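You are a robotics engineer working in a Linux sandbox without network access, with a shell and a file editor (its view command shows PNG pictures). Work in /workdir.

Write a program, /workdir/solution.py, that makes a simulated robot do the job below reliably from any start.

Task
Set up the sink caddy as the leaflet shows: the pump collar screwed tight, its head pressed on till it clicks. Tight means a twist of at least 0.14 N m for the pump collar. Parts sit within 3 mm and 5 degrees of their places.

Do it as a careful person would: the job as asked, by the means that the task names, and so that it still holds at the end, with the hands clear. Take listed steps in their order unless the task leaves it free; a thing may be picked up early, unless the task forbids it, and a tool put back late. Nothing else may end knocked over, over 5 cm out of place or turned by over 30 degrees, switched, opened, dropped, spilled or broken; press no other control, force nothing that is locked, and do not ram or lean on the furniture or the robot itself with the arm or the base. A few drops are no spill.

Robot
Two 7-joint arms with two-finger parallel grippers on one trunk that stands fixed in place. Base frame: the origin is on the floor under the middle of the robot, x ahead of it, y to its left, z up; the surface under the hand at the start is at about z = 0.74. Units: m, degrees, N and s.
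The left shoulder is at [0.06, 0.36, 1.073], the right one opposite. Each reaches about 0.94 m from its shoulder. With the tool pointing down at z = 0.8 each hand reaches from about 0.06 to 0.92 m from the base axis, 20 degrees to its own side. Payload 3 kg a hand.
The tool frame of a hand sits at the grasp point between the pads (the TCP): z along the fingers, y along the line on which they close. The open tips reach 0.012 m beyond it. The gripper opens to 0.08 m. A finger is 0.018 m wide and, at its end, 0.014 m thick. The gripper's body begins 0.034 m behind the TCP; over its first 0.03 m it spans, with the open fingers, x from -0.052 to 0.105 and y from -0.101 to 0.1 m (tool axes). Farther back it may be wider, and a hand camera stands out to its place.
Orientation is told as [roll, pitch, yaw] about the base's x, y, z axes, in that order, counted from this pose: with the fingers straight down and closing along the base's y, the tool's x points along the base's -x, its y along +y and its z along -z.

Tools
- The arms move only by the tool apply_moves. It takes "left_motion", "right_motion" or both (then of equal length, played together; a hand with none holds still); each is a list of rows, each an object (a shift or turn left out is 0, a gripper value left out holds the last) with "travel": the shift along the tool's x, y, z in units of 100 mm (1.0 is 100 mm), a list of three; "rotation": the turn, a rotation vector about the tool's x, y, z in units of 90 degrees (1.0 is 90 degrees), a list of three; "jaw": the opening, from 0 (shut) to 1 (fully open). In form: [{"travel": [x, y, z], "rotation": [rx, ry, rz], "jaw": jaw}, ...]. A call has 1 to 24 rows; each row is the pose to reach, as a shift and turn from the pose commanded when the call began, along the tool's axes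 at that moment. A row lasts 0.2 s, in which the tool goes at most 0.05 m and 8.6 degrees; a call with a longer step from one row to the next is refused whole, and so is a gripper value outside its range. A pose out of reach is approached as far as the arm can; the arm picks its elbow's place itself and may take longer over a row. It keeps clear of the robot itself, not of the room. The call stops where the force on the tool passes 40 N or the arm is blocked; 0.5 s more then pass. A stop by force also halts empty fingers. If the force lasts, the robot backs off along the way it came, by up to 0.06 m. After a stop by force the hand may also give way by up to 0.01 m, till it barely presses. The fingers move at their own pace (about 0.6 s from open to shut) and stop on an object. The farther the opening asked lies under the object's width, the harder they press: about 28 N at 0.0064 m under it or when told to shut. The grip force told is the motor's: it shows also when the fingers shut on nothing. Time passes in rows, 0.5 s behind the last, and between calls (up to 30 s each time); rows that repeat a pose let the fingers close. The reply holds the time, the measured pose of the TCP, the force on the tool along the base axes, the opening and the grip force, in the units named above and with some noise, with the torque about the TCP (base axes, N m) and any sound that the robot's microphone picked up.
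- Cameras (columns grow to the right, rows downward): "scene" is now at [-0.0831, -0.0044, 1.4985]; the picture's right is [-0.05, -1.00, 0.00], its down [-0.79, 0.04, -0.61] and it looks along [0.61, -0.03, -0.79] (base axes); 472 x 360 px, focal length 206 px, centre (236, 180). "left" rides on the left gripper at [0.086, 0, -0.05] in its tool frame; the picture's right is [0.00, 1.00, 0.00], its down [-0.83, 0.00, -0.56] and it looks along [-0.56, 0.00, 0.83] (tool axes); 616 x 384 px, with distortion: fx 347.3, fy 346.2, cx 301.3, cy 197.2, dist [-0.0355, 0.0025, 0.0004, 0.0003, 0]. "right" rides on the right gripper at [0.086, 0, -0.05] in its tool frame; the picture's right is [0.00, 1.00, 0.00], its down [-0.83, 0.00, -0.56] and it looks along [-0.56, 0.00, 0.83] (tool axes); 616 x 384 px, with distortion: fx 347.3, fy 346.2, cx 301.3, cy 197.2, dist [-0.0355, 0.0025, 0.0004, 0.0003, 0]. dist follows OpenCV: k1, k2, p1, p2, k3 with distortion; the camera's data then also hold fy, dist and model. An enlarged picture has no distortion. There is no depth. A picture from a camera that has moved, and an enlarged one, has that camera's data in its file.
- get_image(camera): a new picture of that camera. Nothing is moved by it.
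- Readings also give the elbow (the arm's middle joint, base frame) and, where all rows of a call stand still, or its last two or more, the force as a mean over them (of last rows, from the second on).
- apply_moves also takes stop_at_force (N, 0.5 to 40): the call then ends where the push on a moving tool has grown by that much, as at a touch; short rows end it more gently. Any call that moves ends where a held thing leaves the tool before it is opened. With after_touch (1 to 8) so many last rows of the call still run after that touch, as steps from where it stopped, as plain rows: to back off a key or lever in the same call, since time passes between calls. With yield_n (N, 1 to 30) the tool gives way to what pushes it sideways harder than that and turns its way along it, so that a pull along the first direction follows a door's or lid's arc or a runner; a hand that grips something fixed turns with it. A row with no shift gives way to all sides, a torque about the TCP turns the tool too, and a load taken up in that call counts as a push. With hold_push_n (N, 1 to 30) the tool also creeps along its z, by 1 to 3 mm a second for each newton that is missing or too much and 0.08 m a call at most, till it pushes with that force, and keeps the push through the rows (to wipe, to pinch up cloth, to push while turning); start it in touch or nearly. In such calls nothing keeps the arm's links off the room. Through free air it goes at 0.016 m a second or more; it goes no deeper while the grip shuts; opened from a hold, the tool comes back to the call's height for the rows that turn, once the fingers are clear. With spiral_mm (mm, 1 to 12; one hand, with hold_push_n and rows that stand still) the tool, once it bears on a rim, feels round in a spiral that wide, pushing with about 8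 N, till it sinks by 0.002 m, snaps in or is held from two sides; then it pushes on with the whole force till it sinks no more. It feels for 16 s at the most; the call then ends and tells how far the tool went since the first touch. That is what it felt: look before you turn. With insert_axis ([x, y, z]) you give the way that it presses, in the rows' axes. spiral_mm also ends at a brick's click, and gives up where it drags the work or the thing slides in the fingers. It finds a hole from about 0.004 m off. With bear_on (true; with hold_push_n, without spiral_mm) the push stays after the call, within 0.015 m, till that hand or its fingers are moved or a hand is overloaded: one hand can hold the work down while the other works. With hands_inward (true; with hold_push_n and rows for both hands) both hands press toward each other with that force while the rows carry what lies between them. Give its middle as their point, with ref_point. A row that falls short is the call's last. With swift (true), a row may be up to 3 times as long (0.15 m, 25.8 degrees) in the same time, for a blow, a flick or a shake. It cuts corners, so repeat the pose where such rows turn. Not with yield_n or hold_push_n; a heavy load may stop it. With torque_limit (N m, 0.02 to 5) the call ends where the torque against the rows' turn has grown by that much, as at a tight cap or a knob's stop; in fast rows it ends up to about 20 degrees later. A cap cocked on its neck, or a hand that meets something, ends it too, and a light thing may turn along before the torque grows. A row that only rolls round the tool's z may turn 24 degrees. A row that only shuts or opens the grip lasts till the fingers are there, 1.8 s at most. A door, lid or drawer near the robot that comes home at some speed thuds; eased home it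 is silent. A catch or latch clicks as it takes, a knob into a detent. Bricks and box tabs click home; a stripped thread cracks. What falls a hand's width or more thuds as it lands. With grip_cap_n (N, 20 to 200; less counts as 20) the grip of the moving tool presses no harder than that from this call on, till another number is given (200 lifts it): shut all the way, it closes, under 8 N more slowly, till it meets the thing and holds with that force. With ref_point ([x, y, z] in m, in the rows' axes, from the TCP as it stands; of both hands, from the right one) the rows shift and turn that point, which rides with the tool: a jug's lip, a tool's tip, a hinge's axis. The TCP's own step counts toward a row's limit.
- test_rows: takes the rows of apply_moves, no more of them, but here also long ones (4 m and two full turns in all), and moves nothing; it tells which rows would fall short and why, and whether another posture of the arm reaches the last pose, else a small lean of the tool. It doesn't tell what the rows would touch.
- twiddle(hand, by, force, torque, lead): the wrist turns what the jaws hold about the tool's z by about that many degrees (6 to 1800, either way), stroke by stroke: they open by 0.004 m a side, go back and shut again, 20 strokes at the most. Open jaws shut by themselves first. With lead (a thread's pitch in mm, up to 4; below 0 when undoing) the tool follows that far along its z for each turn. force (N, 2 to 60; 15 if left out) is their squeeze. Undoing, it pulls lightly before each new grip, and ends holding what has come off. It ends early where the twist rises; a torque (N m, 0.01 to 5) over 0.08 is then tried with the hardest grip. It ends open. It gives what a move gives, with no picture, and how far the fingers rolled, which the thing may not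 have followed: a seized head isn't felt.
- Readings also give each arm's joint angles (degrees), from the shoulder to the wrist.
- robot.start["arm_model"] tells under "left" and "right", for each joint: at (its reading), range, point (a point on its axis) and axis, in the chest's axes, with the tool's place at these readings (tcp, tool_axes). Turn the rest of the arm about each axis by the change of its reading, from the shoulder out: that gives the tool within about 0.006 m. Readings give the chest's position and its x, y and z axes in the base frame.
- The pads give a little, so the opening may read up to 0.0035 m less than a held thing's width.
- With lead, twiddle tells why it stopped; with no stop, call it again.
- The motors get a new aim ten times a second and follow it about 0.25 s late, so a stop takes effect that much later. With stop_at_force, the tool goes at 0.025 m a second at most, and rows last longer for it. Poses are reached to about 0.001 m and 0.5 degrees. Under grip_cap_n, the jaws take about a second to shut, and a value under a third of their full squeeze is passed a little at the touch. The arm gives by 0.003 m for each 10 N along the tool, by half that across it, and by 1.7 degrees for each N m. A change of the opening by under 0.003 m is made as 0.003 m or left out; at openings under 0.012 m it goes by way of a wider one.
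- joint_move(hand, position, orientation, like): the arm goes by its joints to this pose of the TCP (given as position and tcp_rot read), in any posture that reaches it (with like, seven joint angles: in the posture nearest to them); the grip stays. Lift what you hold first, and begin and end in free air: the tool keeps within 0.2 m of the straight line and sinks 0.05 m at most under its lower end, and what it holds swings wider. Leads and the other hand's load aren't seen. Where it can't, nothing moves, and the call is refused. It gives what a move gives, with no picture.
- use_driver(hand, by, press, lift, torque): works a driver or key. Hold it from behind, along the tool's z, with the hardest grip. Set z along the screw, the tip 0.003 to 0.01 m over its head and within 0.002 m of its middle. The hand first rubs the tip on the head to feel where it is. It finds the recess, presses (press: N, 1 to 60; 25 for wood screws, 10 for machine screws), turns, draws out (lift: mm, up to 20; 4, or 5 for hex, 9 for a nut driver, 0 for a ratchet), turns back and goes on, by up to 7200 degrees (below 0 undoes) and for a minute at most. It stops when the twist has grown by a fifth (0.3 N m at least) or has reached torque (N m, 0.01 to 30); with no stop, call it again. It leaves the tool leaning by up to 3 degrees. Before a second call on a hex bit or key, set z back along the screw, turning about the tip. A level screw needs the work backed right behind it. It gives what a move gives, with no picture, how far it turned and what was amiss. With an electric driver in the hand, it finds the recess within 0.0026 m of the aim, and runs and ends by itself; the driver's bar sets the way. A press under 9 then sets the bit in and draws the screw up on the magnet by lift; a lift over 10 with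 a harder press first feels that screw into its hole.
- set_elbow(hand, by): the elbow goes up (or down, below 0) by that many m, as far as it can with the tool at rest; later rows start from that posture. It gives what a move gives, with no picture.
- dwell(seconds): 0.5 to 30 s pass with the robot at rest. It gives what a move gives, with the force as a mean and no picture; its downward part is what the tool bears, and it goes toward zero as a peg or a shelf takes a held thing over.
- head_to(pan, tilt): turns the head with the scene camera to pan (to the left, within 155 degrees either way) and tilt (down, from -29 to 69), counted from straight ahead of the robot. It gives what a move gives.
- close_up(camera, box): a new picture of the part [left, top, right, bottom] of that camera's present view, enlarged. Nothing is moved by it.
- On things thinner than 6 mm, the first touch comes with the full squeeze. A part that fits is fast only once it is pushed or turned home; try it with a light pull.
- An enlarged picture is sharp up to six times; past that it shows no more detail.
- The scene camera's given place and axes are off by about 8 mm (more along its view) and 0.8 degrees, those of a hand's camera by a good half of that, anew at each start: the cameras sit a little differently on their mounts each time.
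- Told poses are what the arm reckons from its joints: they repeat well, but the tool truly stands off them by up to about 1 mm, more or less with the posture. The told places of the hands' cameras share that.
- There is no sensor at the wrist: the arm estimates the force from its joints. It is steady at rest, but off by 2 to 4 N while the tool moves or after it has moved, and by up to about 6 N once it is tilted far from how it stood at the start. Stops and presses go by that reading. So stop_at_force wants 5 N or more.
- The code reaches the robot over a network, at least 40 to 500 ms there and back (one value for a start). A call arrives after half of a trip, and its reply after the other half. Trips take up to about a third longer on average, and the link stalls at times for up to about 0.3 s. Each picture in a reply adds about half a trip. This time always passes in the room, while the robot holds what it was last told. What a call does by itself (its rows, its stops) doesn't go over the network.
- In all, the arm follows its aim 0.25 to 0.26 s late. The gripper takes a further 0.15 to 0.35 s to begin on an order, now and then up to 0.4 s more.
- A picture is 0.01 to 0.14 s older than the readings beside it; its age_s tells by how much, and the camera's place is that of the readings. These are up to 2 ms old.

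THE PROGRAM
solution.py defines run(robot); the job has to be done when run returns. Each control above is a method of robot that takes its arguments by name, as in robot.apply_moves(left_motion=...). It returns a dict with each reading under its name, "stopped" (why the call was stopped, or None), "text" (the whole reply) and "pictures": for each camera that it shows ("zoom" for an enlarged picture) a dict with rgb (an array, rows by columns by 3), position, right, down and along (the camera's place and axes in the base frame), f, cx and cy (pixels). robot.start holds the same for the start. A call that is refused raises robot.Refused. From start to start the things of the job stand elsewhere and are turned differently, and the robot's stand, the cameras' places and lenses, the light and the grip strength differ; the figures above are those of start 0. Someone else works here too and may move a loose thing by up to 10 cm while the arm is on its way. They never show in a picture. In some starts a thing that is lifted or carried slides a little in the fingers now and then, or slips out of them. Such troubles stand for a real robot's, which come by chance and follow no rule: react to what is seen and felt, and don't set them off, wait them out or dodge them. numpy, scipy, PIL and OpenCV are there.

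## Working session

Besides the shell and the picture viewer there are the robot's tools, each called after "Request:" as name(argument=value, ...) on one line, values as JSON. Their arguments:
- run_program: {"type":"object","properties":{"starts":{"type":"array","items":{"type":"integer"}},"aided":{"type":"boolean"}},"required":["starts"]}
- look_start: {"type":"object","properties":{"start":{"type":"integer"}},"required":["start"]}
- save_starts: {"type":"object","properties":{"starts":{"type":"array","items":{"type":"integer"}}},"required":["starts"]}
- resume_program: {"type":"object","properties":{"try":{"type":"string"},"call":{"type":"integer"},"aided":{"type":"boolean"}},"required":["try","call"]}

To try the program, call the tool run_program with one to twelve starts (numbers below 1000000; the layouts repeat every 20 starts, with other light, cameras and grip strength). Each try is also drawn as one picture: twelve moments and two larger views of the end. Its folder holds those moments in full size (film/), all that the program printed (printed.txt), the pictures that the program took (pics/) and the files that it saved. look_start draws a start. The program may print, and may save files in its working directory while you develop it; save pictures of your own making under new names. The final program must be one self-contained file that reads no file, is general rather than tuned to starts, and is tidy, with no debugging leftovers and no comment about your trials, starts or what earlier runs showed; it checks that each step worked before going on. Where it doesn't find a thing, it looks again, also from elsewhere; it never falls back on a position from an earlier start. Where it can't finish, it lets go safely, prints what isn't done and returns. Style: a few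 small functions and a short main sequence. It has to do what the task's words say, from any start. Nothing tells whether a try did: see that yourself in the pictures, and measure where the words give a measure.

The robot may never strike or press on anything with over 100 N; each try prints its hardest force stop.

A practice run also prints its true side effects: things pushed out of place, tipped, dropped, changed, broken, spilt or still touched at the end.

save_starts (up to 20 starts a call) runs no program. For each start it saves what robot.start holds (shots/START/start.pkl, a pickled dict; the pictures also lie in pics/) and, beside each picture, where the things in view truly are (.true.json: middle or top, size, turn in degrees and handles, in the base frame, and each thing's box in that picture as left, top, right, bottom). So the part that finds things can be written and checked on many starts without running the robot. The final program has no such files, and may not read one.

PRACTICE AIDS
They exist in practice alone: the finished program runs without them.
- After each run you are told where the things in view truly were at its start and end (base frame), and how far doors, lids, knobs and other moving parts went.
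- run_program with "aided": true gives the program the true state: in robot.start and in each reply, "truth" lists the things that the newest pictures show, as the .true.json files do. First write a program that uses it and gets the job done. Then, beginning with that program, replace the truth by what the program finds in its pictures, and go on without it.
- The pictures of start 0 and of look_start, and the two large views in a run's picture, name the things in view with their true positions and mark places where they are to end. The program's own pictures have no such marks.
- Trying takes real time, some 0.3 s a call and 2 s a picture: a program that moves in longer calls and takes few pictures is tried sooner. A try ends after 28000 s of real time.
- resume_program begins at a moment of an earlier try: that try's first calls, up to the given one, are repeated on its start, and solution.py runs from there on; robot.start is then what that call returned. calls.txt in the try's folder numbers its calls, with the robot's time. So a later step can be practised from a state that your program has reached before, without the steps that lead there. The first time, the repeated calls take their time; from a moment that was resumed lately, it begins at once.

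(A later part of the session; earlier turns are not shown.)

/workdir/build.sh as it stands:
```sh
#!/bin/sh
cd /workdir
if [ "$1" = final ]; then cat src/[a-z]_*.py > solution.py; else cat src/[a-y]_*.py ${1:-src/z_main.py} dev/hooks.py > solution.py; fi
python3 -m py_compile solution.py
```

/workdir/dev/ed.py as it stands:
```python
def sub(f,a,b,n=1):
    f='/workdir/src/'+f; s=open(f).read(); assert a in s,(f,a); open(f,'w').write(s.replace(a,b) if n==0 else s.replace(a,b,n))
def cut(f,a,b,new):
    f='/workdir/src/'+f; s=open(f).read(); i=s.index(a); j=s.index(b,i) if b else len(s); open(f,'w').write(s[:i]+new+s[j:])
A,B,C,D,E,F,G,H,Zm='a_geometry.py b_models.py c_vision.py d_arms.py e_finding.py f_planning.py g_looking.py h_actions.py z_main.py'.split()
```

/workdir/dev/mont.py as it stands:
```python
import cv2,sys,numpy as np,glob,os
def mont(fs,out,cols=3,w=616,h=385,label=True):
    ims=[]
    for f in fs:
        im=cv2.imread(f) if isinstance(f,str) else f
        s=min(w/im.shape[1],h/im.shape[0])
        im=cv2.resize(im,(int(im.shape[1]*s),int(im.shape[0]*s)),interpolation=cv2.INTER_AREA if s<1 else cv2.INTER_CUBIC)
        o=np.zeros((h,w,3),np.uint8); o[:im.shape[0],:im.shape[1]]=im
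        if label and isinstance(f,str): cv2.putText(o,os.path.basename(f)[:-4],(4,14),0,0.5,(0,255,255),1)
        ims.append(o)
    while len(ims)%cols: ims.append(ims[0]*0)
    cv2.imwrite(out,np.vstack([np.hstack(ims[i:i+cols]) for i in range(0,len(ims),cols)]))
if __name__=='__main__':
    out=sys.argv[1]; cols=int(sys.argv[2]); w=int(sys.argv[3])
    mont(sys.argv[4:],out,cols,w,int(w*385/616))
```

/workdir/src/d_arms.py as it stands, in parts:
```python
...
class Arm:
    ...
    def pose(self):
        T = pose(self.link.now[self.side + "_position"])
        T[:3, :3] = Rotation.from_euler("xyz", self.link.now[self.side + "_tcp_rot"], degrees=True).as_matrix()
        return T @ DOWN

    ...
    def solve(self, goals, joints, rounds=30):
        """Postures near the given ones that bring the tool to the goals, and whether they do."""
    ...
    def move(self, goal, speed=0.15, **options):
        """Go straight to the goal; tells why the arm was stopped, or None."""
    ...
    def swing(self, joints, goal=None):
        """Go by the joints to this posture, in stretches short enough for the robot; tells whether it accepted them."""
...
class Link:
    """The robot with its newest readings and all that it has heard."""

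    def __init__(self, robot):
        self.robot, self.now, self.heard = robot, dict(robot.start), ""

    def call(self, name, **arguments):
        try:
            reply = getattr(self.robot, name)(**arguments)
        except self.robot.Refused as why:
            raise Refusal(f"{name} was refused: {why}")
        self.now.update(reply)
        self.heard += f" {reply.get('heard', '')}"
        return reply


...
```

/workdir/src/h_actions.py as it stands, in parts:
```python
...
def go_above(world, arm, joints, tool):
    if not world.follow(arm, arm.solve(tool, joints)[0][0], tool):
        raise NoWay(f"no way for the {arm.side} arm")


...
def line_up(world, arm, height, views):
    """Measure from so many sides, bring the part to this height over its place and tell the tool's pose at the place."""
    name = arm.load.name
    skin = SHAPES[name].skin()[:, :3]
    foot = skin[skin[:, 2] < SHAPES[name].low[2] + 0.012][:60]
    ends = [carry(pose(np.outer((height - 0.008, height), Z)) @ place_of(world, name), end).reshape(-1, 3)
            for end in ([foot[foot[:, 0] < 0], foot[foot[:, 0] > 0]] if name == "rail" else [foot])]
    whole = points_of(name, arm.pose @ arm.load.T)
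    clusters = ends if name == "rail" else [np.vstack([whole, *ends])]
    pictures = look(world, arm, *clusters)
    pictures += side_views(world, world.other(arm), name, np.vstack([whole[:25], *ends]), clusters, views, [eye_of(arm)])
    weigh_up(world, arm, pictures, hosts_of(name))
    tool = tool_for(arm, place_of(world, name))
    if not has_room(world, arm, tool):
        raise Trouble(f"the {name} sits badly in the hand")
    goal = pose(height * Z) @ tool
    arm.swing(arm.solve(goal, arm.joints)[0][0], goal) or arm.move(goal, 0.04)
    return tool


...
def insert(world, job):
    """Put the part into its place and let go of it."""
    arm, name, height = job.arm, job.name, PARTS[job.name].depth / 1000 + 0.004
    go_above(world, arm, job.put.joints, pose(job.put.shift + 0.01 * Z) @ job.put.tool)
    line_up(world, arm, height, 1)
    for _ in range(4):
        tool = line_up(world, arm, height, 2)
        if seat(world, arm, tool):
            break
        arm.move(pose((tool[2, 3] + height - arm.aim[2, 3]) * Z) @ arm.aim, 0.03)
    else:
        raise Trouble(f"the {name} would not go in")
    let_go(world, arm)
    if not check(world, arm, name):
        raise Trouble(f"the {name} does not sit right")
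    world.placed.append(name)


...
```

```bash
cd /workdir/dev && python3 - <<'EOF'
from ed import *
sub(H,'''    go_above(world, arm, job.put.joints, pose(job.put.shift + 0.01 * Z) @ job.put.tool)
    line_up''','''    world.link.heard = ""
    go_above(world, arm, job.put.joints, pose(job.put.shift + 0.01 * Z) @ job.put.tool)
    line_up''')
sub(H,'''    arm.swing(arm.solve(goal, arm.joints)[0][0], goal) or arm.move(goal, 0.04)
''','''    if not arm.swing(arm.solve(goal, arm.joints)[0][0], goal):
        arm.move(goal, 0.04)
''')
sub(D,'''its newest readings and all that it has heard''','''its newest readings and what it has heard of late''')
EOF
cd ..; ./build.sh; sleep 500; cat /tmp/o1.txt /tmp/o2.txt | cut -c1-220
```

```text
0 cad 0.59 0.8/0.1|boa 0.48 0.6/0.1|lea 0.68 5.8/0.4|rai 0.49 0.8/1|sco 0.56 0.2/1|bot 0.58 0.9/1|cup 0.69 0.2/0|gri 0.63 0.5/0|bru 0.53 0.8/1|col 0.49 0.9/1|hea 0.38 1.8/11 <<< 89s
2 cad 0.64 0.8/0.0|boa 0.57 0.8/0.1|lea 0.64 6.9/0.1|rai 0.46 0.9/1|sco 0.50 1.1/0|bot 0.62 1.2/0|cup 0.62 1.4/0|gri 0.59 0.5/1|bru 0.47 0.9/0|col 0.45 1.4/3|hea 0.42 0.8/1 90s
4 cad 0.54 0.5/0.1|boa 0.55 1.2/0.1|lea 0.65 6.7/0.0|rai 0.49 1.7/0|sco 0.51 0.9/0|bot 0.60 2.0/1|cup 0.62 0.9/0|gri 0.57 1.9/1|bru 0.44 0.9/0|col 0.46 1.5/0|hea 0.39 0.8/2 79s
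6 cad 0.55 0.9/0.2|boa 0.46 1.1/0.1|lea 0.61 9.2/0.2|rai 0.47 0.9/1|sco 0.58 1.6/0|bot 0.58 0.8/1|cup 0.60 1.7/0|gri 0.62 1.6/1|bru 0.48 1.6/1|col 0.48 0.7/0|hea 0.45 0.4/3 85s
8 cad 0.58 0.9/0.0|boa 0.53 0.7/0.1|lea 0.64 7.5/0.1|rai 0.43 1.4/0|sco 0.55 1.5/0|bot 0.57 0.9/1|cup 0.68 1.6/0|gri 0.57 1.9/1|bru 0.51 1.4/0|col 0.44 1.4/1|hea 0.44 0.9/4 77s
10 cad 0.56 0.2/0.1|boa 0.52 0.9/0.2|lea 0.42 2.6/0.3|rai 0.46 1.6/0|sco 0.55 1.5/1|bot 0.64 1.9/2|cup 0.62 1.3/0|gri 0.59 1.3/1|bru 0.45 1.3/0|col 0.49 1.4/1|hea 0.44 1.5/2 60s
12 cad 0.58 1.4/0.1|boa 0.47 2.8/0.2|lea 0.66 6.8/0.4|rai 0.45 2.0/0|sco 0.53 2.1/0|bot 0.57 2.6/0|cup 0.60 2.4/2|gri 0.61 2.3/1|bru 0.47 2.1/1|col 0.45 2.2/0|hea 0.39 2.0/2 81s
14 cad 0.60 0.5/0.0|boa 0.51 1.0/0.1|lea 0.60 5.6/0.3|rai 0.48 1.2/0|sco 0.58 1.9/0|bot 0.56 1.4/1|cup 0.64 1.1/0|gri 0.63 1.4/1|bru 0.48 1.1/0|col 0.46 0.7/2|hea 0.44 0.9/2 83s
16 cad 0.55 1.1/0.0|boa 0.55 0.5/0.1|lea 0.63 7.0/0.5|rai 0.47 1.4/1|sco 0.59 0.7/1|bot 0.58 0.6/2|cup 0.70 1.2/0|gri 0.60 0.4/0|bru 0.46 1.2/1|col 0.50 1.5/1|hea 0.41 1.6/3 106s
1 cad 0.49 1.6/0.3|boa 0.48 0.8/0.1|lea 0.44 1.7/0.0|rai 0.54 1.1/0|sco 0.61 1.5/0|bot 0.68 1.6/1|cup 0.67 0.6/0|gri 0.67 1.5/0|bru 0.49 0.7/0|col 0.45 1.2/0|hea 0.39 1.7/2 91s
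3 cad 0.63 0.5/0.1|boa 0.59 0.8/0.1|lea 0.54 2.2/0.4|rai 0.52 0.9/0|sco 0.57 0.5/0|bot 0.63 0.6/1|cup 0.75 0.8/0|gri 0.61 1.1/1|bru 0.48 0.7/0|col 0.58 1.2/1|hea 0.44 0.5/2 88s
5 cad 0.59 0.5/0.0|boa 0.56 1.9/0.2|lea 0.53 9.1/0.4|rai 0.51 1.6/0|sco 0.60 0.9/0|bot 0.65 1.8/1|cup 0.74 1.5/0|gri 0.61 1.5/0|bru 0.14 432.3/109 <<<|col 0.50 1.9/1|hea 0.39 1.2/3 87s
7 cad 0.51 0.5/0.1|boa 0.49 1.5/0.1|lea 0.66 7.8/0.1|rai 0.49 0.9/0|sco 0.60 1.5/0|bot 0.68 0.9/1|cup 0.68 1.7/0|gri 0.58 1.5/1|bru 0.51 1.7/0|col 0.44 1.0/2|hea 0.45 1.6/3 84s
9 cad 0.50 1.2/0.0|boa 0.43 1.0/0.1|lea 0.66 5.4/0.2|rai 0.42 2.0/0|sco 0.50 1.0/1|bot 0.56 1.1/1|cup 0.62 0.7/0|gri 0.57 1.4/3|bru 0.46 0.7/0|col 0.46 0.9/3|hea 0.39 0.8/3 80s
11 cad 0.66 0.1/0.0|boa 0.55 0.3/0.1|lea 0.63 6.9/0.1|rai 0.46 0.6/0|sco 0.51 0.9/1|bot 0.62 0.7/2|cup 0.58 0.9/0|gri 0.59 1.2/0|bru 0.49 0.6/1|col 0.48 1.2/1|hea 0.42 1.0/2 67s
13 cad 0.45 0.8/0.1|boa 0.48 1.3/0.2|lea 0.64 7.0/0.1|rai 0.51 1.8/1|sco 0.59 1.2/0|bot 0.66 1.6/1|cup 0.71 1.4/0|gri 0.68 1.0/0|bru 0.52 1.0/1|col 0.48 0.6/1|hea 0.41 7.0/13 <<< 78s
15 cad 0.64 0.5/0.0|boa 0.52 0.5/0.2|lea 0.64 4.8/0.3|rai 0.48 1.4/0|sco 0.53 0.5/1|bot 0.57 1.3/2|cup 0.61 1.9/0|gri 0.59 1.3/1|bru 0.50 0.9/0|col 0.50 1.9/2|hea 0.42 1.3/3 93s
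```

Request:
run_program(starts=[2,3,6,8,11,12])

```text
start 2: the program ran to its end; ended at 981 s after 486 calls; force stops 1, the hardest at 60 N; side effects: sc head is still touched; picture: runs/017_start2/film.png
truly, at the start (base frame, m): sink caddy middle [0.579, -0.226, 0.757], turned -100.0 degrees; cloth rail middle [0.655, 0.23, 0.822], turned 0.0 degrees; drip grid middle [0.498, 0.317, 0.773], turned -107.0 degrees; pink scourer middle [0.555, 0.245, 0.797], turned -90.0 degrees; brush cup middle [0.567, 0.098, 0.771], turned 34.0 degrees; palm brush middle [0.714, -0.1, 0.778], turned 101.0 degrees; amber bottle middle [0.45, 0.026, 0.789], turned 55.0 degrees; pump collar middle [0.753, 0.229, 0.756], turned -130.0 degrees; pump head middle [0.455, 0.149, 0.751], turned -92.0 degrees; caddy parts board middle [0.585, 0.15, 0.789], turned -90.0 degrees; caddy leaflet middle [0.89, -0.079, 0.873], turned -88.0 degrees
truly, at the end (base frame, m): sink caddy middle [0.578, -0.226, 0.757], turned -100.0 degrees; cloth rail middle [0.655, 0.23, 0.822], turned 0.0 degrees; drip grid middle [0.498, 0.317, 0.773], turned -107.0 degrees; pink scourer middle [0.555, 0.245, 0.797], turned -90.0 degrees; brush cup middle [0.567, 0.098, 0.771], turned 34.0 degrees; palm brush middle [0.714, -0.1, 0.778], turned 101.0 degrees; amber bottle middle [0.551, -0.254, 0.825], turned 121.0 degrees; pump collar middle [0.551, -0.255, 0.847], turned 95.0 degrees; pump head middle [0.538, -0.265, 0.903], turned -58.0 degrees; caddy leaflet middle [0.89, -0.079, 0.873], turned -88.0 degrees; caddy parts board middle [0.585, 0.15, 0.789], turned -90.0 degrees
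the head does not sit right
the head would not go in
the right arm was stopped (right hand): the force on the tool passed its limit at 60 N (the readings are from after the stop); the commanded pose is now the measured one
not done: ['head', 'grid', 'scourer', 'cup', 'brush', 'rail']

start 3: the program ran to its end; ended at 1218 s after 611 calls; force stops 2, the hardest at 100 N; side effects: sc scourer is still touched; picture: runs/017_start3/film.png
truly, at the start (base frame, m): sink caddy middle [0.616, -0.156, 0.757], turned -90.0 degrees; cloth rail middle [0.655, 0.28, 0.822], turned 0.0 degrees; drip grid middle [0.723, 0.224, 0.761], turned -53.0 degrees; pink scourer middle [0.555, 0.295, 0.797], turned -90.0 degrees; brush cup middle [0.48, -0.046, 0.759], turned 19.0 degrees; palm brush middle [0.432, 0.368, 0.761], turned 84.0 degrees; amber bottle middle [0.576, 0.128, 0.801], turned 95.0 degrees; pump collar middle [0.643, 0.142, 0.767], turned 143.0 degrees; pump head middle [0.474, 0.107, 0.751], turned 63.0 degrees; caddy parts board middle [0.585, 0.2, 0.789], turned -90.0 degrees
truly, at the end (base frame, m): sink caddy middle [0.616, -0.156, 0.757], turned -90.0 degrees; cloth rail middle [0.655, 0.28, 0.822], turned 0.0 degrees; drip grid middle [0.606, -0.156, 0.775], turned -90.0 degrees; pink scourer middle [0.6, -0.309, 0.811], turned -90.0 degrees; brush cup middle [0.48, -0.046, 0.759], turned 19.0 degrees; palm brush middle [0.432, 0.368, 0.761], turned 84.0 degrees; amber bottle middle [0.605, -0.076, 0.803], turned 1.0 degrees; pump collar middle [0.605, -0.076, 0.826], turned -43.0 degrees; pump head middle [0.59, -0.076, 0.881], turned -90.0 degrees; caddy leaflet middle [0.891, -0.032, 0.873], turned -90.0 degrees
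the scourer sits badly in the hand
the right arm was stopped (right hand): the force on the tool passed its limit at 100 N (the readings are from after the stop); the commanded pose is now the measured one
the right arm was stopped (right hand): the force on the tool passed its limit at 48 N (the readings are from after the stop); the commanded pose is now the measured one
not done: ['scourer', 'cup', 'brush', 'rail']

start 6: the program ran to its end; ended at 847 s after 467 calls; force stops 0; side effects: sc head is still touched; picture: runs/017_start6/film.png
truly, at the start (base frame, m): sink caddy middle [0.559, -0.135, 0.757], turned -108.0 degrees; cloth rail middle [0.605, 0.33, 0.822], turned 0.0 degrees; drip grid middle [0.516, 0.512, 0.761], turned 111.0 degrees; pink scourer middle [0.505, 0.345, 0.797], turned -90.0 degrees; brush cup middle [0.402, 0.202, 0.759], turned -156.0 degrees; palm brush middle [0.564, 0.44, 0.79], turned -93.0 degrees; amber bottle middle [0.618, 0.084, 0.801], turned 45.0 degrees; pump collar middle [0.528, 0.058, 0.767], turned -87.0 degrees; pump head middle [0.627, 0.171, 0.763], turned 91.0 degrees; caddy parts board middle [0.535, 0.25, 0.789], turned -90.0 degrees; caddy leaflet middle [0.863, 0.019, 0.873], turned -92.0 degrees
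truly, at the end (base frame, m): sink caddy middle [0.559, -0.135, 0.757], turned -108.0 degrees; cloth rail middle [0.605, 0.33, 0.822], turned 0.0 degrees; drip grid middle [0.516, 0.512, 0.761], turned 111.0 degrees; pink scourer middle [0.505, 0.345, 0.797], turned -90.0 degrees; brush cup middle [0.402, 0.202, 0.759], turned -156.0 degrees; palm brush middle [0.564, 0.44, 0.79], turned -93.0 degrees; amber bottle middle [0.574, -0.048, 0.84], turned 74.0 degrees; pump collar middle [0.574, -0.05, 0.862], turned 44.0 degrees; pump head middle [0.562, -0.049, 0.919], turned -107.0 degrees; caddy leaflet middle [0.863, 0.019, 0.873], turned -92.0 degrees; caddy parts board middle [0.535, 0.25, 0.789], turned -90.0 degrees
the head does not sit right
the head would not go in
IndexError: list index out of range

start 8: the program ran to its end; ended at 1300 s after 840 calls; force stops 0; side effects: sc scourer is still touched; picture: runs/017_start8/film.png
truly, at the start (base frame, m): sink caddy middle [0.52, -0.232, 0.757], turned -81.0 degrees; cloth rail middle [0.555, 0.23, 0.822], turned 0.0 degrees; drip grid middle [0.364, 0.359, 0.768], turned -106.0 degrees; pink scourer middle [0.455, 0.245, 0.797], turned -90.0 degrees; brush cup middle [0.473, 0.379, 0.759], turned -82.0 degrees; palm brush middle [0.613, 0.277, 0.778], turned -107.0 degrees; amber bottle middle [0.512, 0.038, 0.801], turned -126.0 degrees; pump collar middle [0.631, 0.061, 0.755], turned -36.0 degrees; pump head middle [0.621, -0.063, 0.751], turned 72.0 degrees; caddy parts board middle [0.485, 0.15, 0.789], turned -90.0 degrees; caddy leaflet middle [0.795, -0.094, 0.873], turned -87.0 degrees
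truly, at the end (base frame, m): sink caddy middle [0.52, -0.232, 0.757], turned -81.0 degrees; drip grid middle [0.509, -0.234, 0.775], turned 99.0 degrees; pink scourer middle [0.343, -0.366, 0.83], turned -79.0 degrees; amber bottle middle [0.497, -0.154, 0.803], turned -171.0 degrees; pump collar middle [0.497, -0.154, 0.826], turned -127.0 degrees
the scourer would not go in
the scourer would not go in
no way for the left arm
not done: ['scourer', 'cup', 'brush', 'rail']

start 11: the program ran to its end; ended at 1380 s after 712 calls; force stops 0; side effects: sc scourer is still touched; picture: runs/017_start11/film.png
truly, at the start (base frame, m): sink caddy middle [0.564, -0.227, 0.757], turned -95.0 degrees; cloth rail middle [0.605, 0.23, 0.822], turned 0.0 degrees; drip grid middle [0.528, 0.325, 0.773], turned -131.0 degrees; pink scourer middle [0.505, 0.245, 0.797], turned -90.0 degrees; brush cup middle [0.413, 0.209, 0.759], turned -74.0 degrees; palm brush middle [0.664, 0.274, 0.778], turned -38.0 degrees; amber bottle middle [0.406, 0.082, 0.789], turned -8.0 degrees; pump collar middle [0.405, 0.282, 0.754], turned -109.0 degrees; pump head middle [0.441, -0.091, 0.751], turned 140.0 degrees; caddy parts board middle [0.535, 0.15, 0.789], turned -90.0 degrees; caddy leaflet middle [0.84, -0.103, 0.873], turned -99.0 degrees
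truly, at the end (base frame, m): sink caddy middle [0.579, -0.222, 0.757], turned -103.0 degrees; cloth rail middle [0.605, 0.23, 0.822], turned 0.0 degrees; drip grid middle [0.574, -0.22, 0.786], turned 77.0 degrees; pink scourer middle [0.571, -0.203, 0.853], turned -104.0 degrees; brush cup middle [0.413, 0.209, 0.759], turned -74.0 degrees; palm brush middle [0.664, 0.274, 0.778], turned -38.0 degrees; amber bottle middle [0.587, -0.141, 0.803], turned -14.0 degrees; pump collar middle [0.587, -0.141, 0.826], turned 52.0 degrees; pump head middle [0.572, -0.137, 0.882], turned -104.0 degrees; caddy leaflet middle [0.84, -0.103, 0.873], turned -99.0 degrees; caddy parts board middle [0.535, 0.15, 0.789], turned -90.0 degrees
the caddy is not where it was
the scourer sits badly in the hand
no way to bring the scourer to its place
not done: ['scourer', 'cup', 'brush', 'rail']

start 12: the program ran to its end; ended at 1088 s after 452 calls; force stops 0; side effects: sc head is still touched; picture: runs/017_start12/film.png
truly, at the start (base frame, m): sink caddy middle [0.582, -0.224, 0.757], turned -95.0 degrees; cloth rail middle [0.655, 0.23, 0.822], turned 0.0 degrees; drip grid middle [0.529, 0.088, 0.773], turned 178.0 degrees; pink scourer middle [0.555, 0.245, 0.797], turned -90.0 degrees; brush cup middle [0.451, 0.067, 0.759], turned 118.0 degrees; palm brush middle [0.544, 0.393, 0.778], turned 89.0 degrees; amber bottle middle [0.725, 0.243, 0.789], turned 18.0 degrees; pump collar middle [0.515, 0.29, 0.767], turned -105.0 degrees; pump head middle [0.69, 0.077, 0.751], turned -124.0 degrees; caddy parts board middle [0.585, 0.15, 0.789], turned -90.0 degrees; caddy leaflet middle [0.892, -0.08, 0.873], turned -85.0 degrees
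truly, at the end (base frame, m): sink caddy middle [0.582, -0.224, 0.757], turned -95.0 degrees; cloth rail middle [0.655, 0.23, 0.822], turned 0.0 degrees; drip grid middle [0.529, 0.088, 0.773], turned 178.0 degrees; pink scourer middle [0.555, 0.245, 0.797], turned -90.0 degrees; brush cup middle [0.451, 0.067, 0.759], turned 118.0 degrees; palm brush middle [0.544, 0.393, 0.778], turned 89.0 degrees; amber bottle middle [0.583, -0.145, 0.837], turned 173.0 degrees; pump collar middle [0.582, -0.145, 0.86], turned 17.0 degrees; pump head middle [0.564, -0.143, 0.918], turned -96.0 degrees; caddy parts board middle [0.585, 0.15, 0.789], turned -90.0 degrees; caddy leaflet middle [0.892, -0.08, 0.873], turned -85.0 degrees
the head does not sit right
the collar is not where it was
the collar is not where it was
not done: ['head', 'grid', 'scourer', 'cup', 'brush', 'rail']
```

```bash
cd /workdir && cat > dev/lg.sh <<'EOF'
#!/bin/sh
grep -E "PLAN|short|HOME|home|TROUBLE|noway|REFUS|heard|twidd|END|STOCK \[|Error|limit at" /workdir/runs/$1/log.txt | cut -c1-${2:-150} | sed -e 's/, /,/g' -e "s/{'by.*} p/p/"
EOF
chmod +x dev/lg.sh; for s in 2 3; do echo == $s; dev/lg.sh 017_start$s; done
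```

```text
== 2
   0.0 #0 STOCK ['board','bottle','brush','caddy','collar','cup','grid','head','leaflet','rail','scourer']
 248.3 #123 PLAN bottle right w 50 tilt 0/0 final 3s
 298.5 #156 short bottle 19.6
 320.3 #163 home bottle True [-0.2,0.1,0.3] [-0.4,-0.6,0.6]
 345.2 #179 HOME bottle True [0.2,-0.1,0.0] [-0.0,-0.1,0.9]
 360.5 #183 PLAN collar left w 33 tilt 30/60 final 17s
 434.2 #215 short collar 0.4
 437.2 #220 home collar True [0.1,-0.4,-0.5] [-0.0,-0.0,0.0]
 455.7 #232 HOME collar True [-0.2,0.1,-0.9] [0.6,0.1,0.0]
 533.9 #244     twidd r 0  p [0.5807,-0.1441,0.8516] F [-1.0,-0.7,-1.9] w 0.0499 0.1 the twist 
 556.0 #259 HOME collar True [0.5,0.4,-1.0] [0.4,-0.6,-0.0]
 570.5 #263 PLAN head left w 25 tilt 0/0 final 8s
 626.3 #297 short head 3.7
 629.8 #303 home head True [0.3,-0.9,3.6] [0.2,-0.2,-0.1]
 649.3 #317 HOME head False [-0.0,-1.7,3.7] [1.4,1.4,-0.3]
 649.3 #317 TROUBLE the head does not sit right
 649.3 #317 STOCK ['head']
 745.5 #354 PLAN head right w 25 tilt 2/0 final 8s
 802.4 #388     apply r 5  {'stop_at_force': 6} p [0.5824,-0.1445,0.9064] F [-0.2,2.2,-2.2] w 0.0236 39.1  the force on the tool changed by as muc
 802.4 #388 short head 18.1
 805.8 #394 home head False [-1.1,-1.2,16.6] [1.2,0.3,-0.2]
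 840.7 #412 short head 15.4
 844.0 #418 home head False [-1.5,-1.0,15.7] [-0.5,0.0,0.3]
 882.7 #438 short head 15.0
 886.1 #444 home head False [-1.6,0.1,14.9] [1.4,0.1,-0.1]
 917.8 #461 short head 15.1
 921.3 #467 home head False [-1.6,0.6,14.9] [3.3,0.0,-0.1]
 925.1 #468 TROUBLE the head would not go in
 926.3 #469 STOCK ['head']
 952.6 #482 noway no way for the left arm
 952.6 #482 noway no way for the left arm
 952.6 #482 noway no way for the left arm
 964.3 #484 PLAN head right w 25 tilt 1/4 [0.451,-0.3968] 13s
 980.5 #486     joint r 0   p [0.5503,-0.2571,0.908] F [-0.8,0.8,0.9] w 0.0232 38.7  the force on the tool passed its limit at 60 N (the reading 
 980.5 #486 TROUBLE the right arm was stopped (right hand): the force on the tool passed its limit at 60 N (the readings are from after the stop); the
 980.5 #486 END ['bottle','collar'] ['collar'] cpu 338 MB 309
== 3
   0.0 #0 STOCK ['board','bottle','brush','caddy','collar','cup','grid','head','leaflet','rail','scourer']
 251.8 #122 PLAN bottle left w 50 tilt 0/0 final 2s
 308.6 #159 short bottle 0.4
 311.9 #165 home bottle True [0.5,0.3,0.5] [-0.2,-0.2,0.6]
 334.6 #181 HOME bottle True [0.0,0.4,0.1] [-0.1,0.0,-0.7]
 347.1 #184 PLAN collar right w 6 tilt 16/15 [0.451,-0.2453] 18s
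 394.9 #202 short collar -3.2
 416.0 #213 PLAN collar right w 33 tilt 43/45 final 18s
 487.5 #247 short collar 0.9
 490.4 #252 home collar True [-0.3,-0.1,0.1] [0.3,0.2,0.0]
 509.2 #264 HOME collar True [0.0,-0.8,-0.1] [0.0,0.0,0.0]
 598.3 #277     twidd r 0  p [0.6044,-0.0764,0.8521] F [-0.5,1.1,0.4] w 0.0504 0.0 the twist at
 619.0 #292 HOME collar True [0.8,-1.0,-0.6] [-0.5,0.2,-0.0]
 632.0 #295 PLAN head left w 25 tilt 0/0 final 9s
 692.1 #330 short head 3.6
 695.5 #336 home head True [-0.2,-0.3,3.6] [0.4,-0.2,-0.1]
 732.1 #359 HOME head True [-0.2,0.6,3.3] [-0.9,0.4,-0.4]
 767.9 #372     apply r 24  {'stop_at_force': 28} p [0.6059,-0.0756,0.9049] F [-1.0,1.4,4.1] w 0.0 21.3  the force on the tool changed by as much 
 783.8 #385 HOME head True [-0.5,0.2,0.2] [0.3,-0.8,-0.6]
 797.3 #389 PLAN grid left w 3 tilt 15/15 [0.451,-0.23] 1s
 828.5 #408 short grid -0.8
 854.6 #421 PLAN grid left w 3 tilt 0/0 final 0s
 909.2 #457 short grid 0.2
 912.5 #463 home grid True [0.3,-0.4,0.3] [0.6,0.7,0.5]
 936.0 #479 HOME grid True [0.1,-0.3,0.1] [0.4,-0.1,0.1]
 951.5 #483 PLAN scourer left w 30 tilt 0/0 [0.451,-0.29] 1s
 980.1 #499 short scourer 0.0
1008.9 #513 PLAN scourer right w 68 tilt 15/15 final 1s
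1069.2 #548 short scourer -1.3
1072.5 #554 home scourer False [30.5,0.4,10.7] [-0.4,-41.6,-0.5]
1089.7 #561 TROUBLE joint_move was refused: it found no way there; nothing moved
1089.7 #561 REFUSED joint_move was refused: it found no way there; nothing moved
1089.7 #562 TROUBLE joint_move was refused: it found no way there; nothing moved
1089.7 #562 REFUSED joint_move was refused: it found no way there; nothing moved
1089.7 #563 TROUBLE joint_move was refused: it found no way there; nothing moved
1089.7 #563 REFUSED joint_move was refused: it found no way there; nothing moved
1089.7 #564 TROUBLE joint_move was refused: it found no way there; nothing moved
1089.7 #564 REFUSED joint_move was refused: it found no way there; nothing moved
1103.9 #573 TROUBLE the scourer sits badly in the hand
1103.9 #573 STOCK ['scourer']
1138.6 #587 noway no way for the left arm
1138.6 #587 noway no way for the left arm
1138.6 #587 noway no way for the left arm
1148.0 #588 PLAN scourer right w 68 tilt 14/10 [0.591,-0.325] 11s
1161.2 #590     joint r 0   p [0.6008,-0.3081,0.8249] F [-1.1,0.5,1.3] w 0.0329 31.2  the force on the tool passed its limit at 100 N (the readin 
1161.2 #590 TROUBLE the right arm was stopped (right hand): the force on the tool passed its limit at 100 N (the readings are from after the stop); th
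1161.2 #590 STOCK ['scourer']
1185.8 #602 noway no way for the left arm
1207.4 #610 PLAN scourer right w 68 tilt 11/10 [0.591,-0.415] 9s
1217.5 #611     joint r 0   p [0.5997,-0.3115,0.8246] F [-2.0,0.5,4.0] w 0.0329 31.2  the force on the tool passed its limit at 48 N (the reading 
1217.5 #611 TROUBLE the right arm was stopped (right hand): the force on the tool passed its limit at 48 N (the readings are from after the stop); the
1217.5 #611 END ['bottle','collar','head','grid'] ['collar','head'] cpu 371 MB 296
```

```bash
cd /workdir && awk '$1>1005' runs/017_start3/log.txt | grep -v -E "REFUS|refused" | cut -c1-190 | sed -e 's/, /,/g' | head -60; awk '$1>730 && $1<770' runs/017_start3/log.txt | cut -c1-330 | sed -e 's/, /,/g'| tail -7
```

```text
1008.9 #513     joint r 0   p [0.3003,-0.5003,1.1503] F [0.4,1.7,1.7] w 0.0 21.4  
1008.9 #513 PLAN scourer right w 68 tilt 15/15 final 1s
1011.1 #514     apply r 1 jaw  p [0.3003,-0.5003,1.1503] F [0.3,1.7,1.7] w 0.0798 0.1  
1013.7 #515     joint r 0   p [0.4707,-0.2897,0.8795] F [-0.2,1.0,1.6] w 0.0798 0.0  
1015.0 #518   fit scourer 168-168 0.83 d [0.2,-0.1,0.1] [-0.0,0.1,-0.2] at [0.4523,-0.2902,0.785] lean 0.2
1017.1 #519     apply r 2   p [0.4653,-0.2898,0.8604] F [-0.1,1.5,1.9] w 0.0798 0.0  
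1019.9 #520     apply r 2  {'stop_at_force': 8} p [0.4526,-0.2899,0.812] F [0.0,2.1,2.5] w 0.0798 0.1  
1022.2 #521     apply r 1 jaw  p [0.4523,-0.29,0.8125] F [-0.1,0.6,1.4] w 0.0374 19.2  
1024.0 #522     apply r 5   p [0.4522,-0.2901,0.8869] F [-0.1,1.9,0.2] w 0.0336 27.0  
1027.0 #523     joint r 0   p [0.6054,-0.1562,0.8929] F [0.0,1.2,-0.2] w 0.0336 27.1  
1032.1 #527     joint l 0   p [0.4539,0.2251,1.1316] F [-1.3,0.9,-0.9] w 0.0423 0.0  
1034.3 #528     joint l 0   p [0.3384,-0.1002,1.0] F [-0.2,0.0,-0.9] w 0.0423 0.1  
1035.6 #531   fit caddy 169-172 0.76 d [0.5,0.4,0.0] [0.0,-0.0,0.0] at [0.6167,-0.156,0.7573] lean 0.1
1035.6 #531   fit scourer 169-172 0.42 d [-0.0,-0.4,-2.8] [1.0,0.1,0.4] at [0.6053,-0.157,0.8627] lean 0.9
1035.6 #531   fit caddy 169-172 0.76 d [0.5,0.3,0.0] [0.0,-0.0,0.0] at [0.6167,-0.1562,0.7573] lean 0.1
1035.6 #531   fit scourer 169-172 0.39 d [-0.0,-0.2,-0.9] [0.3,0.0,0.3] at [0.6054,-0.1573,0.8749] lean 0.4
1040.4 #532     joint r 0   p [0.606,-0.1552,0.876] F [-0.3,1.2,2.4] w 0.0336 26.7  
1044.4 #536     joint l 0   p [0.3426,-0.1005,0.9886] F [-2.1,-0.4,-0.6] w 0.0423 0.1  
1050.9 #540     joint l 0   p [0.4538,0.2249,1.1313] F [0.6,-1.3,0.6] w 0.0423 0.1  
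1055.3 #541     joint l 0   p [0.7318,0.0256,1.0529] F [-2.1,-0.5,-0.7] w 0.0423 0.1  
1056.6 #544   fit caddy 173-178 0.73 d [-0.3,0.0,-0.2] [0.0,-0.0,-0.0] at [0.6164,-0.156,0.7571] lean 0.1
1056.6 #544   fit scourer 173-178 0.36 d [-0.0,-0.2,0.6] [0.1,0.0,0.5] at [0.6058,-0.1562,0.8458] lean 0.2
1056.6 #544   fit caddy 173-178 0.73 d [-0.3,-0.1,-0.1] [0.0,-0.0,-0.0] at [0.6164,-0.1562,0.7572] lean 0.1
1056.6 #544   fit scourer 173-178 0.26 d [-0.0,-1.0,-0.4] [0.9,-0.1,-0.4] at [0.6058,-0.1531,0.8468] lean 13.0
1062.8 #545     joint r 0   p [0.6059,-0.1549,0.8743] F [-1.0,1.4,1.0] w 0.0336 26.7  
1064.6 #546     apply r 5  {'stop_at_force': 6} p [0.606,-0.155,0.868] F [-1.1,0.8,1.6] w 0.0336 26.7  
1066.8 #547     apply r 7  {'stop_at_force': 6} p [0.6063,-0.1551,0.8403] F [0.2,0.6,1.5] w 0.0336 26.5  
1069.2 #548     apply r 7  {'stop_at_force': 6} p [0.6065,-0.155,0.8326] F [-0.5,0.9,3.0] w 0.0336 26.8  the force on the tool changed by as much as was asked 
1069.2 #548 short scourer -1.3
1072.5 #554   fit caddy 179-182 0.73 d [-0.0,-0.3,0.2] [-0.0,0.0,-0.1] at [0.6164,-0.1563,0.7573] lean 0.1
1072.5 #554   fit scourer 179-182 0.29 d [-0.0,1.0,0.4] [0.7,-0.5,-0.5] at [0.6064,-0.1552,0.8032] lean 1.1
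1072.5 #554   fit caddy 179-182 0.68 d [-0.0,-0.4,0.2] [-0.0,0.0,-0.0] at [0.6164,-0.1564,0.7573] lean 0.1
1072.5 #554   fit scourer 179-182 0.37 d [-0.0,0.0,0.4] [0.3,-0.2,-0.1] at [0.6061,-0.187,0.815] lean 41.6
1072.5 #554 home scourer False [30.5,0.4,10.7] [-0.4,-41.6,-0.5]
1079.5 #555     apply r 8   p [0.6062,-0.1546,0.8745] F [0.3,1.3,-0.1] w 0.0336 27.1  
1087.6 #559     joint l 0   p [0.4538,0.2247,1.1314] F [0.1,-0.6,-0.6] w 0.0423 0.1  
1089.7 #560     joint l 0   p [0.3366,-0.1008,0.9996] F [2.1,2.1,-1.5] w 0.0423 0.0  
1093.1 #565     joint l 0   p [0.3395,-0.1231,0.9856] F [-1.3,0.7,0.9] w 0.0423 0.1  
1098.5 #569     joint l 0   p [0.4891,0.0834,1.0905] F [0.5,0.0,-2.2] w 0.0423 0.0  
1102.6 #570     joint l 0   p [0.7334,0.0047,1.0507] F [-3.3,1.8,-1.3] w 0.0423 0.0  
1103.9 #573   fit caddy 183-188 0.66 d [0.0,0.1,-0.1] [0.0,-0.0,0.1] at [0.6164,-0.1562,0.7571] lean 0.1
1103.9 #573   fit scourer 183-188 0.17 d [0.0,-0.7,0.2] [-1.2,-0.2,0.0] at [0.6058,-0.1874,0.8572] lean 42.8
1103.9 #573   fit caddy 183-188 0.69 d [0.0,0.1,-0.1] [0.0,-0.0,0.1] at [0.6164,-0.1563,0.7571] lean 0.1
1103.9 #573   fit scourer 183-188 0.30 d [-0.0,-0.4,-0.0] [0.7,0.2,0.1] at [0.6056,-0.2051,0.8623] lean 85.8
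1103.9 #573 TROUBLE the scourer sits badly in the hand
1103.9 #573 STOCK ['scourer']
1111.5 #574     joint l 0   p [0.5651,0.2096,1.2331] F [-0.1,-1.7,0.2] w 0.0423 0.1  
1114.0 #575     joint l 0   p [0.3,0.3805,1.1794] F [0.1,1.0,-0.2] w 0.0423 0.1  
1119.1 #576     joint l 0   p [0.5942,0.3395,1.0814] F [-2.8,1.7,0.2] w 0.0423 0.1  
1125.9 #579     joint l 0   p [0.5338,0.3461,1.087] F [-2.2,-0.6,0.3] w 0.0423 0.1  
1129.9 #582     joint l 0   p [0.5202,0.1102,1.0902] F [-0.6,-0.8,-2.0] w 0.0423 0.0  
1137.4 #585     joint l 0   p [0.5824,0.1319,1.0797] F [0.2,1.2,-0.1] w 0.0423 0.0  
1138.6 #587 noway no way for the left arm
1138.6 #587 noway no way for the left arm
1138.6 #587 noway no way for the left arm
1138.6 #587   fit caddy 189-192 0.53 d [-0.5,-0.5,-0.3] [-0.0,-0.0,0.0] at [0.616,-0.1567,0.7568] lean 0.1
1138.6 #587   fit board 189-192 0.62 d [-0.1,-0.3,-0.2] [0.0,0.0,-0.0] at [0.5847,0.2002,0.7886] lean 0.1
1138.6 #587   fit leaflet 189-192 0.66 d [0.1,2.2,0.1] [-0.0,0.0,-0.2] at [0.8925,-0.0305,0.8733] lean 0.0
1138.6 #587   fit rail 189-192 0.53 d [0.2,-0.3,0.2] [0.2,-0.4,0.1] at [0.6552,0.28,0.8224] lean 0.4
1138.6 #587   fit rail 189-192 0.53 d [-0.2,-0.1,-0.1] [0.0,-0.0,-0.1] at [0.655,0.2799,0.8223] lean 0.0
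 753.7 #365     joint r 0   p [0.5124,-0.366,1.1285] F [0.2,0.0,0.1] w 0.0 21.4  
 756.4 #366     joint r 0   p [0.6059,-0.0763,0.9819] F [0.2,0.8,1.1] w 0.0 21.4  
 757.7 #369   fit head 123-123 0.76 d [-0.6,0.4,0.0] [0.1,0.2,-0.2] at [0.5917,-0.0762,0.8881] lean 1.2
 759.8 #370     apply r 2   p [0.605,-0.0768,0.965] F [0.0,1.1,1.3] w 0.0 21.3  
 762.6 #371     apply r 2  {'stop_at_force': 8} p [0.6052,-0.0765,0.9157] F [-0.7,-0.4,1.5] w 0.0 21.6  
 767.9 #372     apply r 24  {'stop_at_force': 28} p [0.6059,-0.0756,0.9049] F [-1.0,1.4,4.1] w 0.0 21.3  the force on the tool changed by as much as was asked {'heard': 'snap'}
 769.0 #373     apply r 2   p [0.6048,-0.0773,0.9144] F [-0.3,1.4,0.1] w 0.0 21.4  
```

View /workdir/runs/017_start3/film.png

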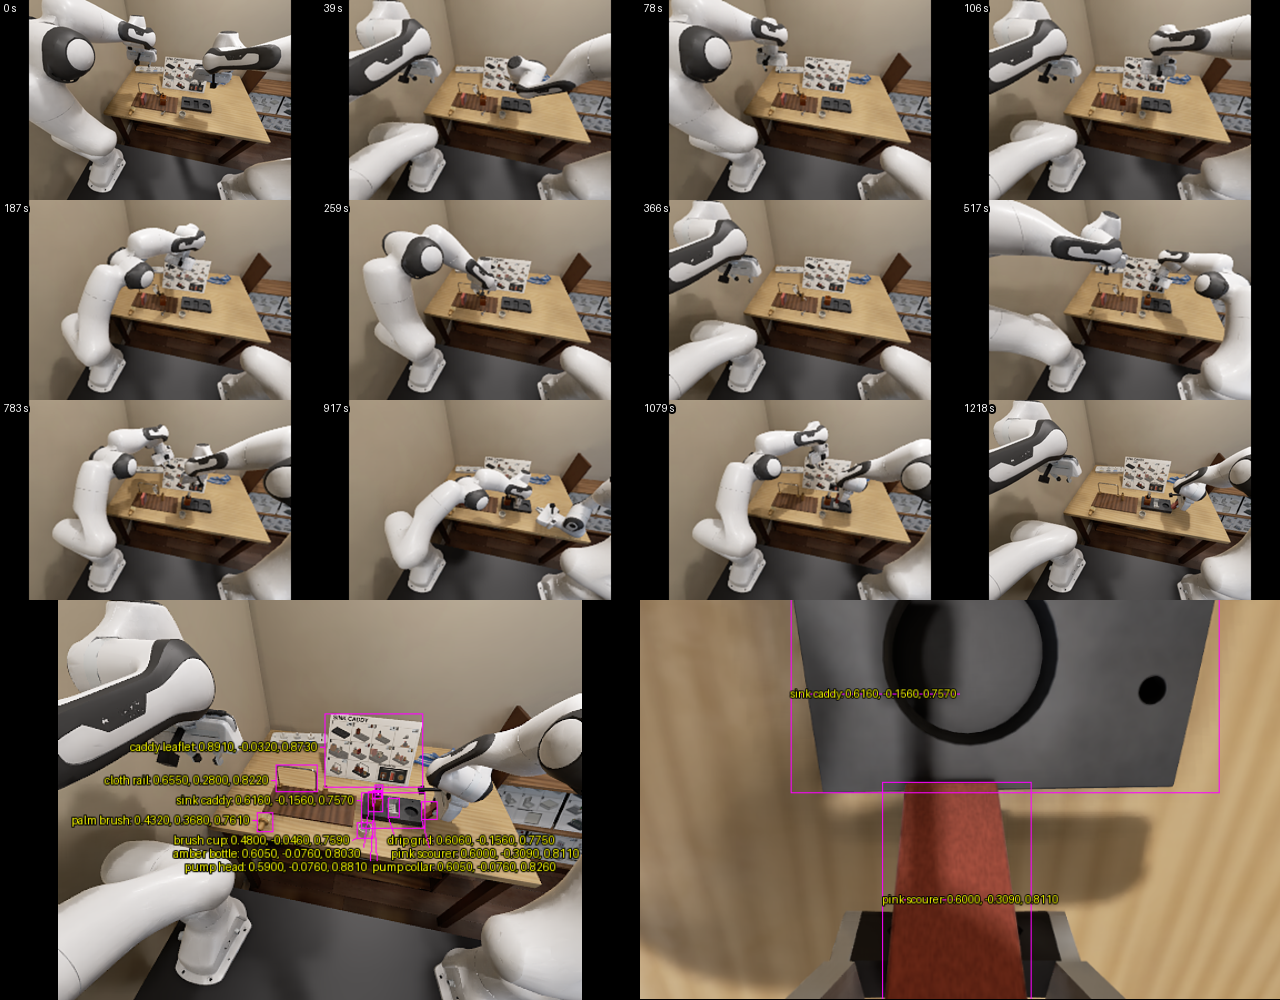

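```bash
cd /workdir && python3 dev/mont.py m.png 3 520 runs/017_start3/o1{69,70,71,72,75,76,77,78,82}.jpg
```

```text
(no output)
```

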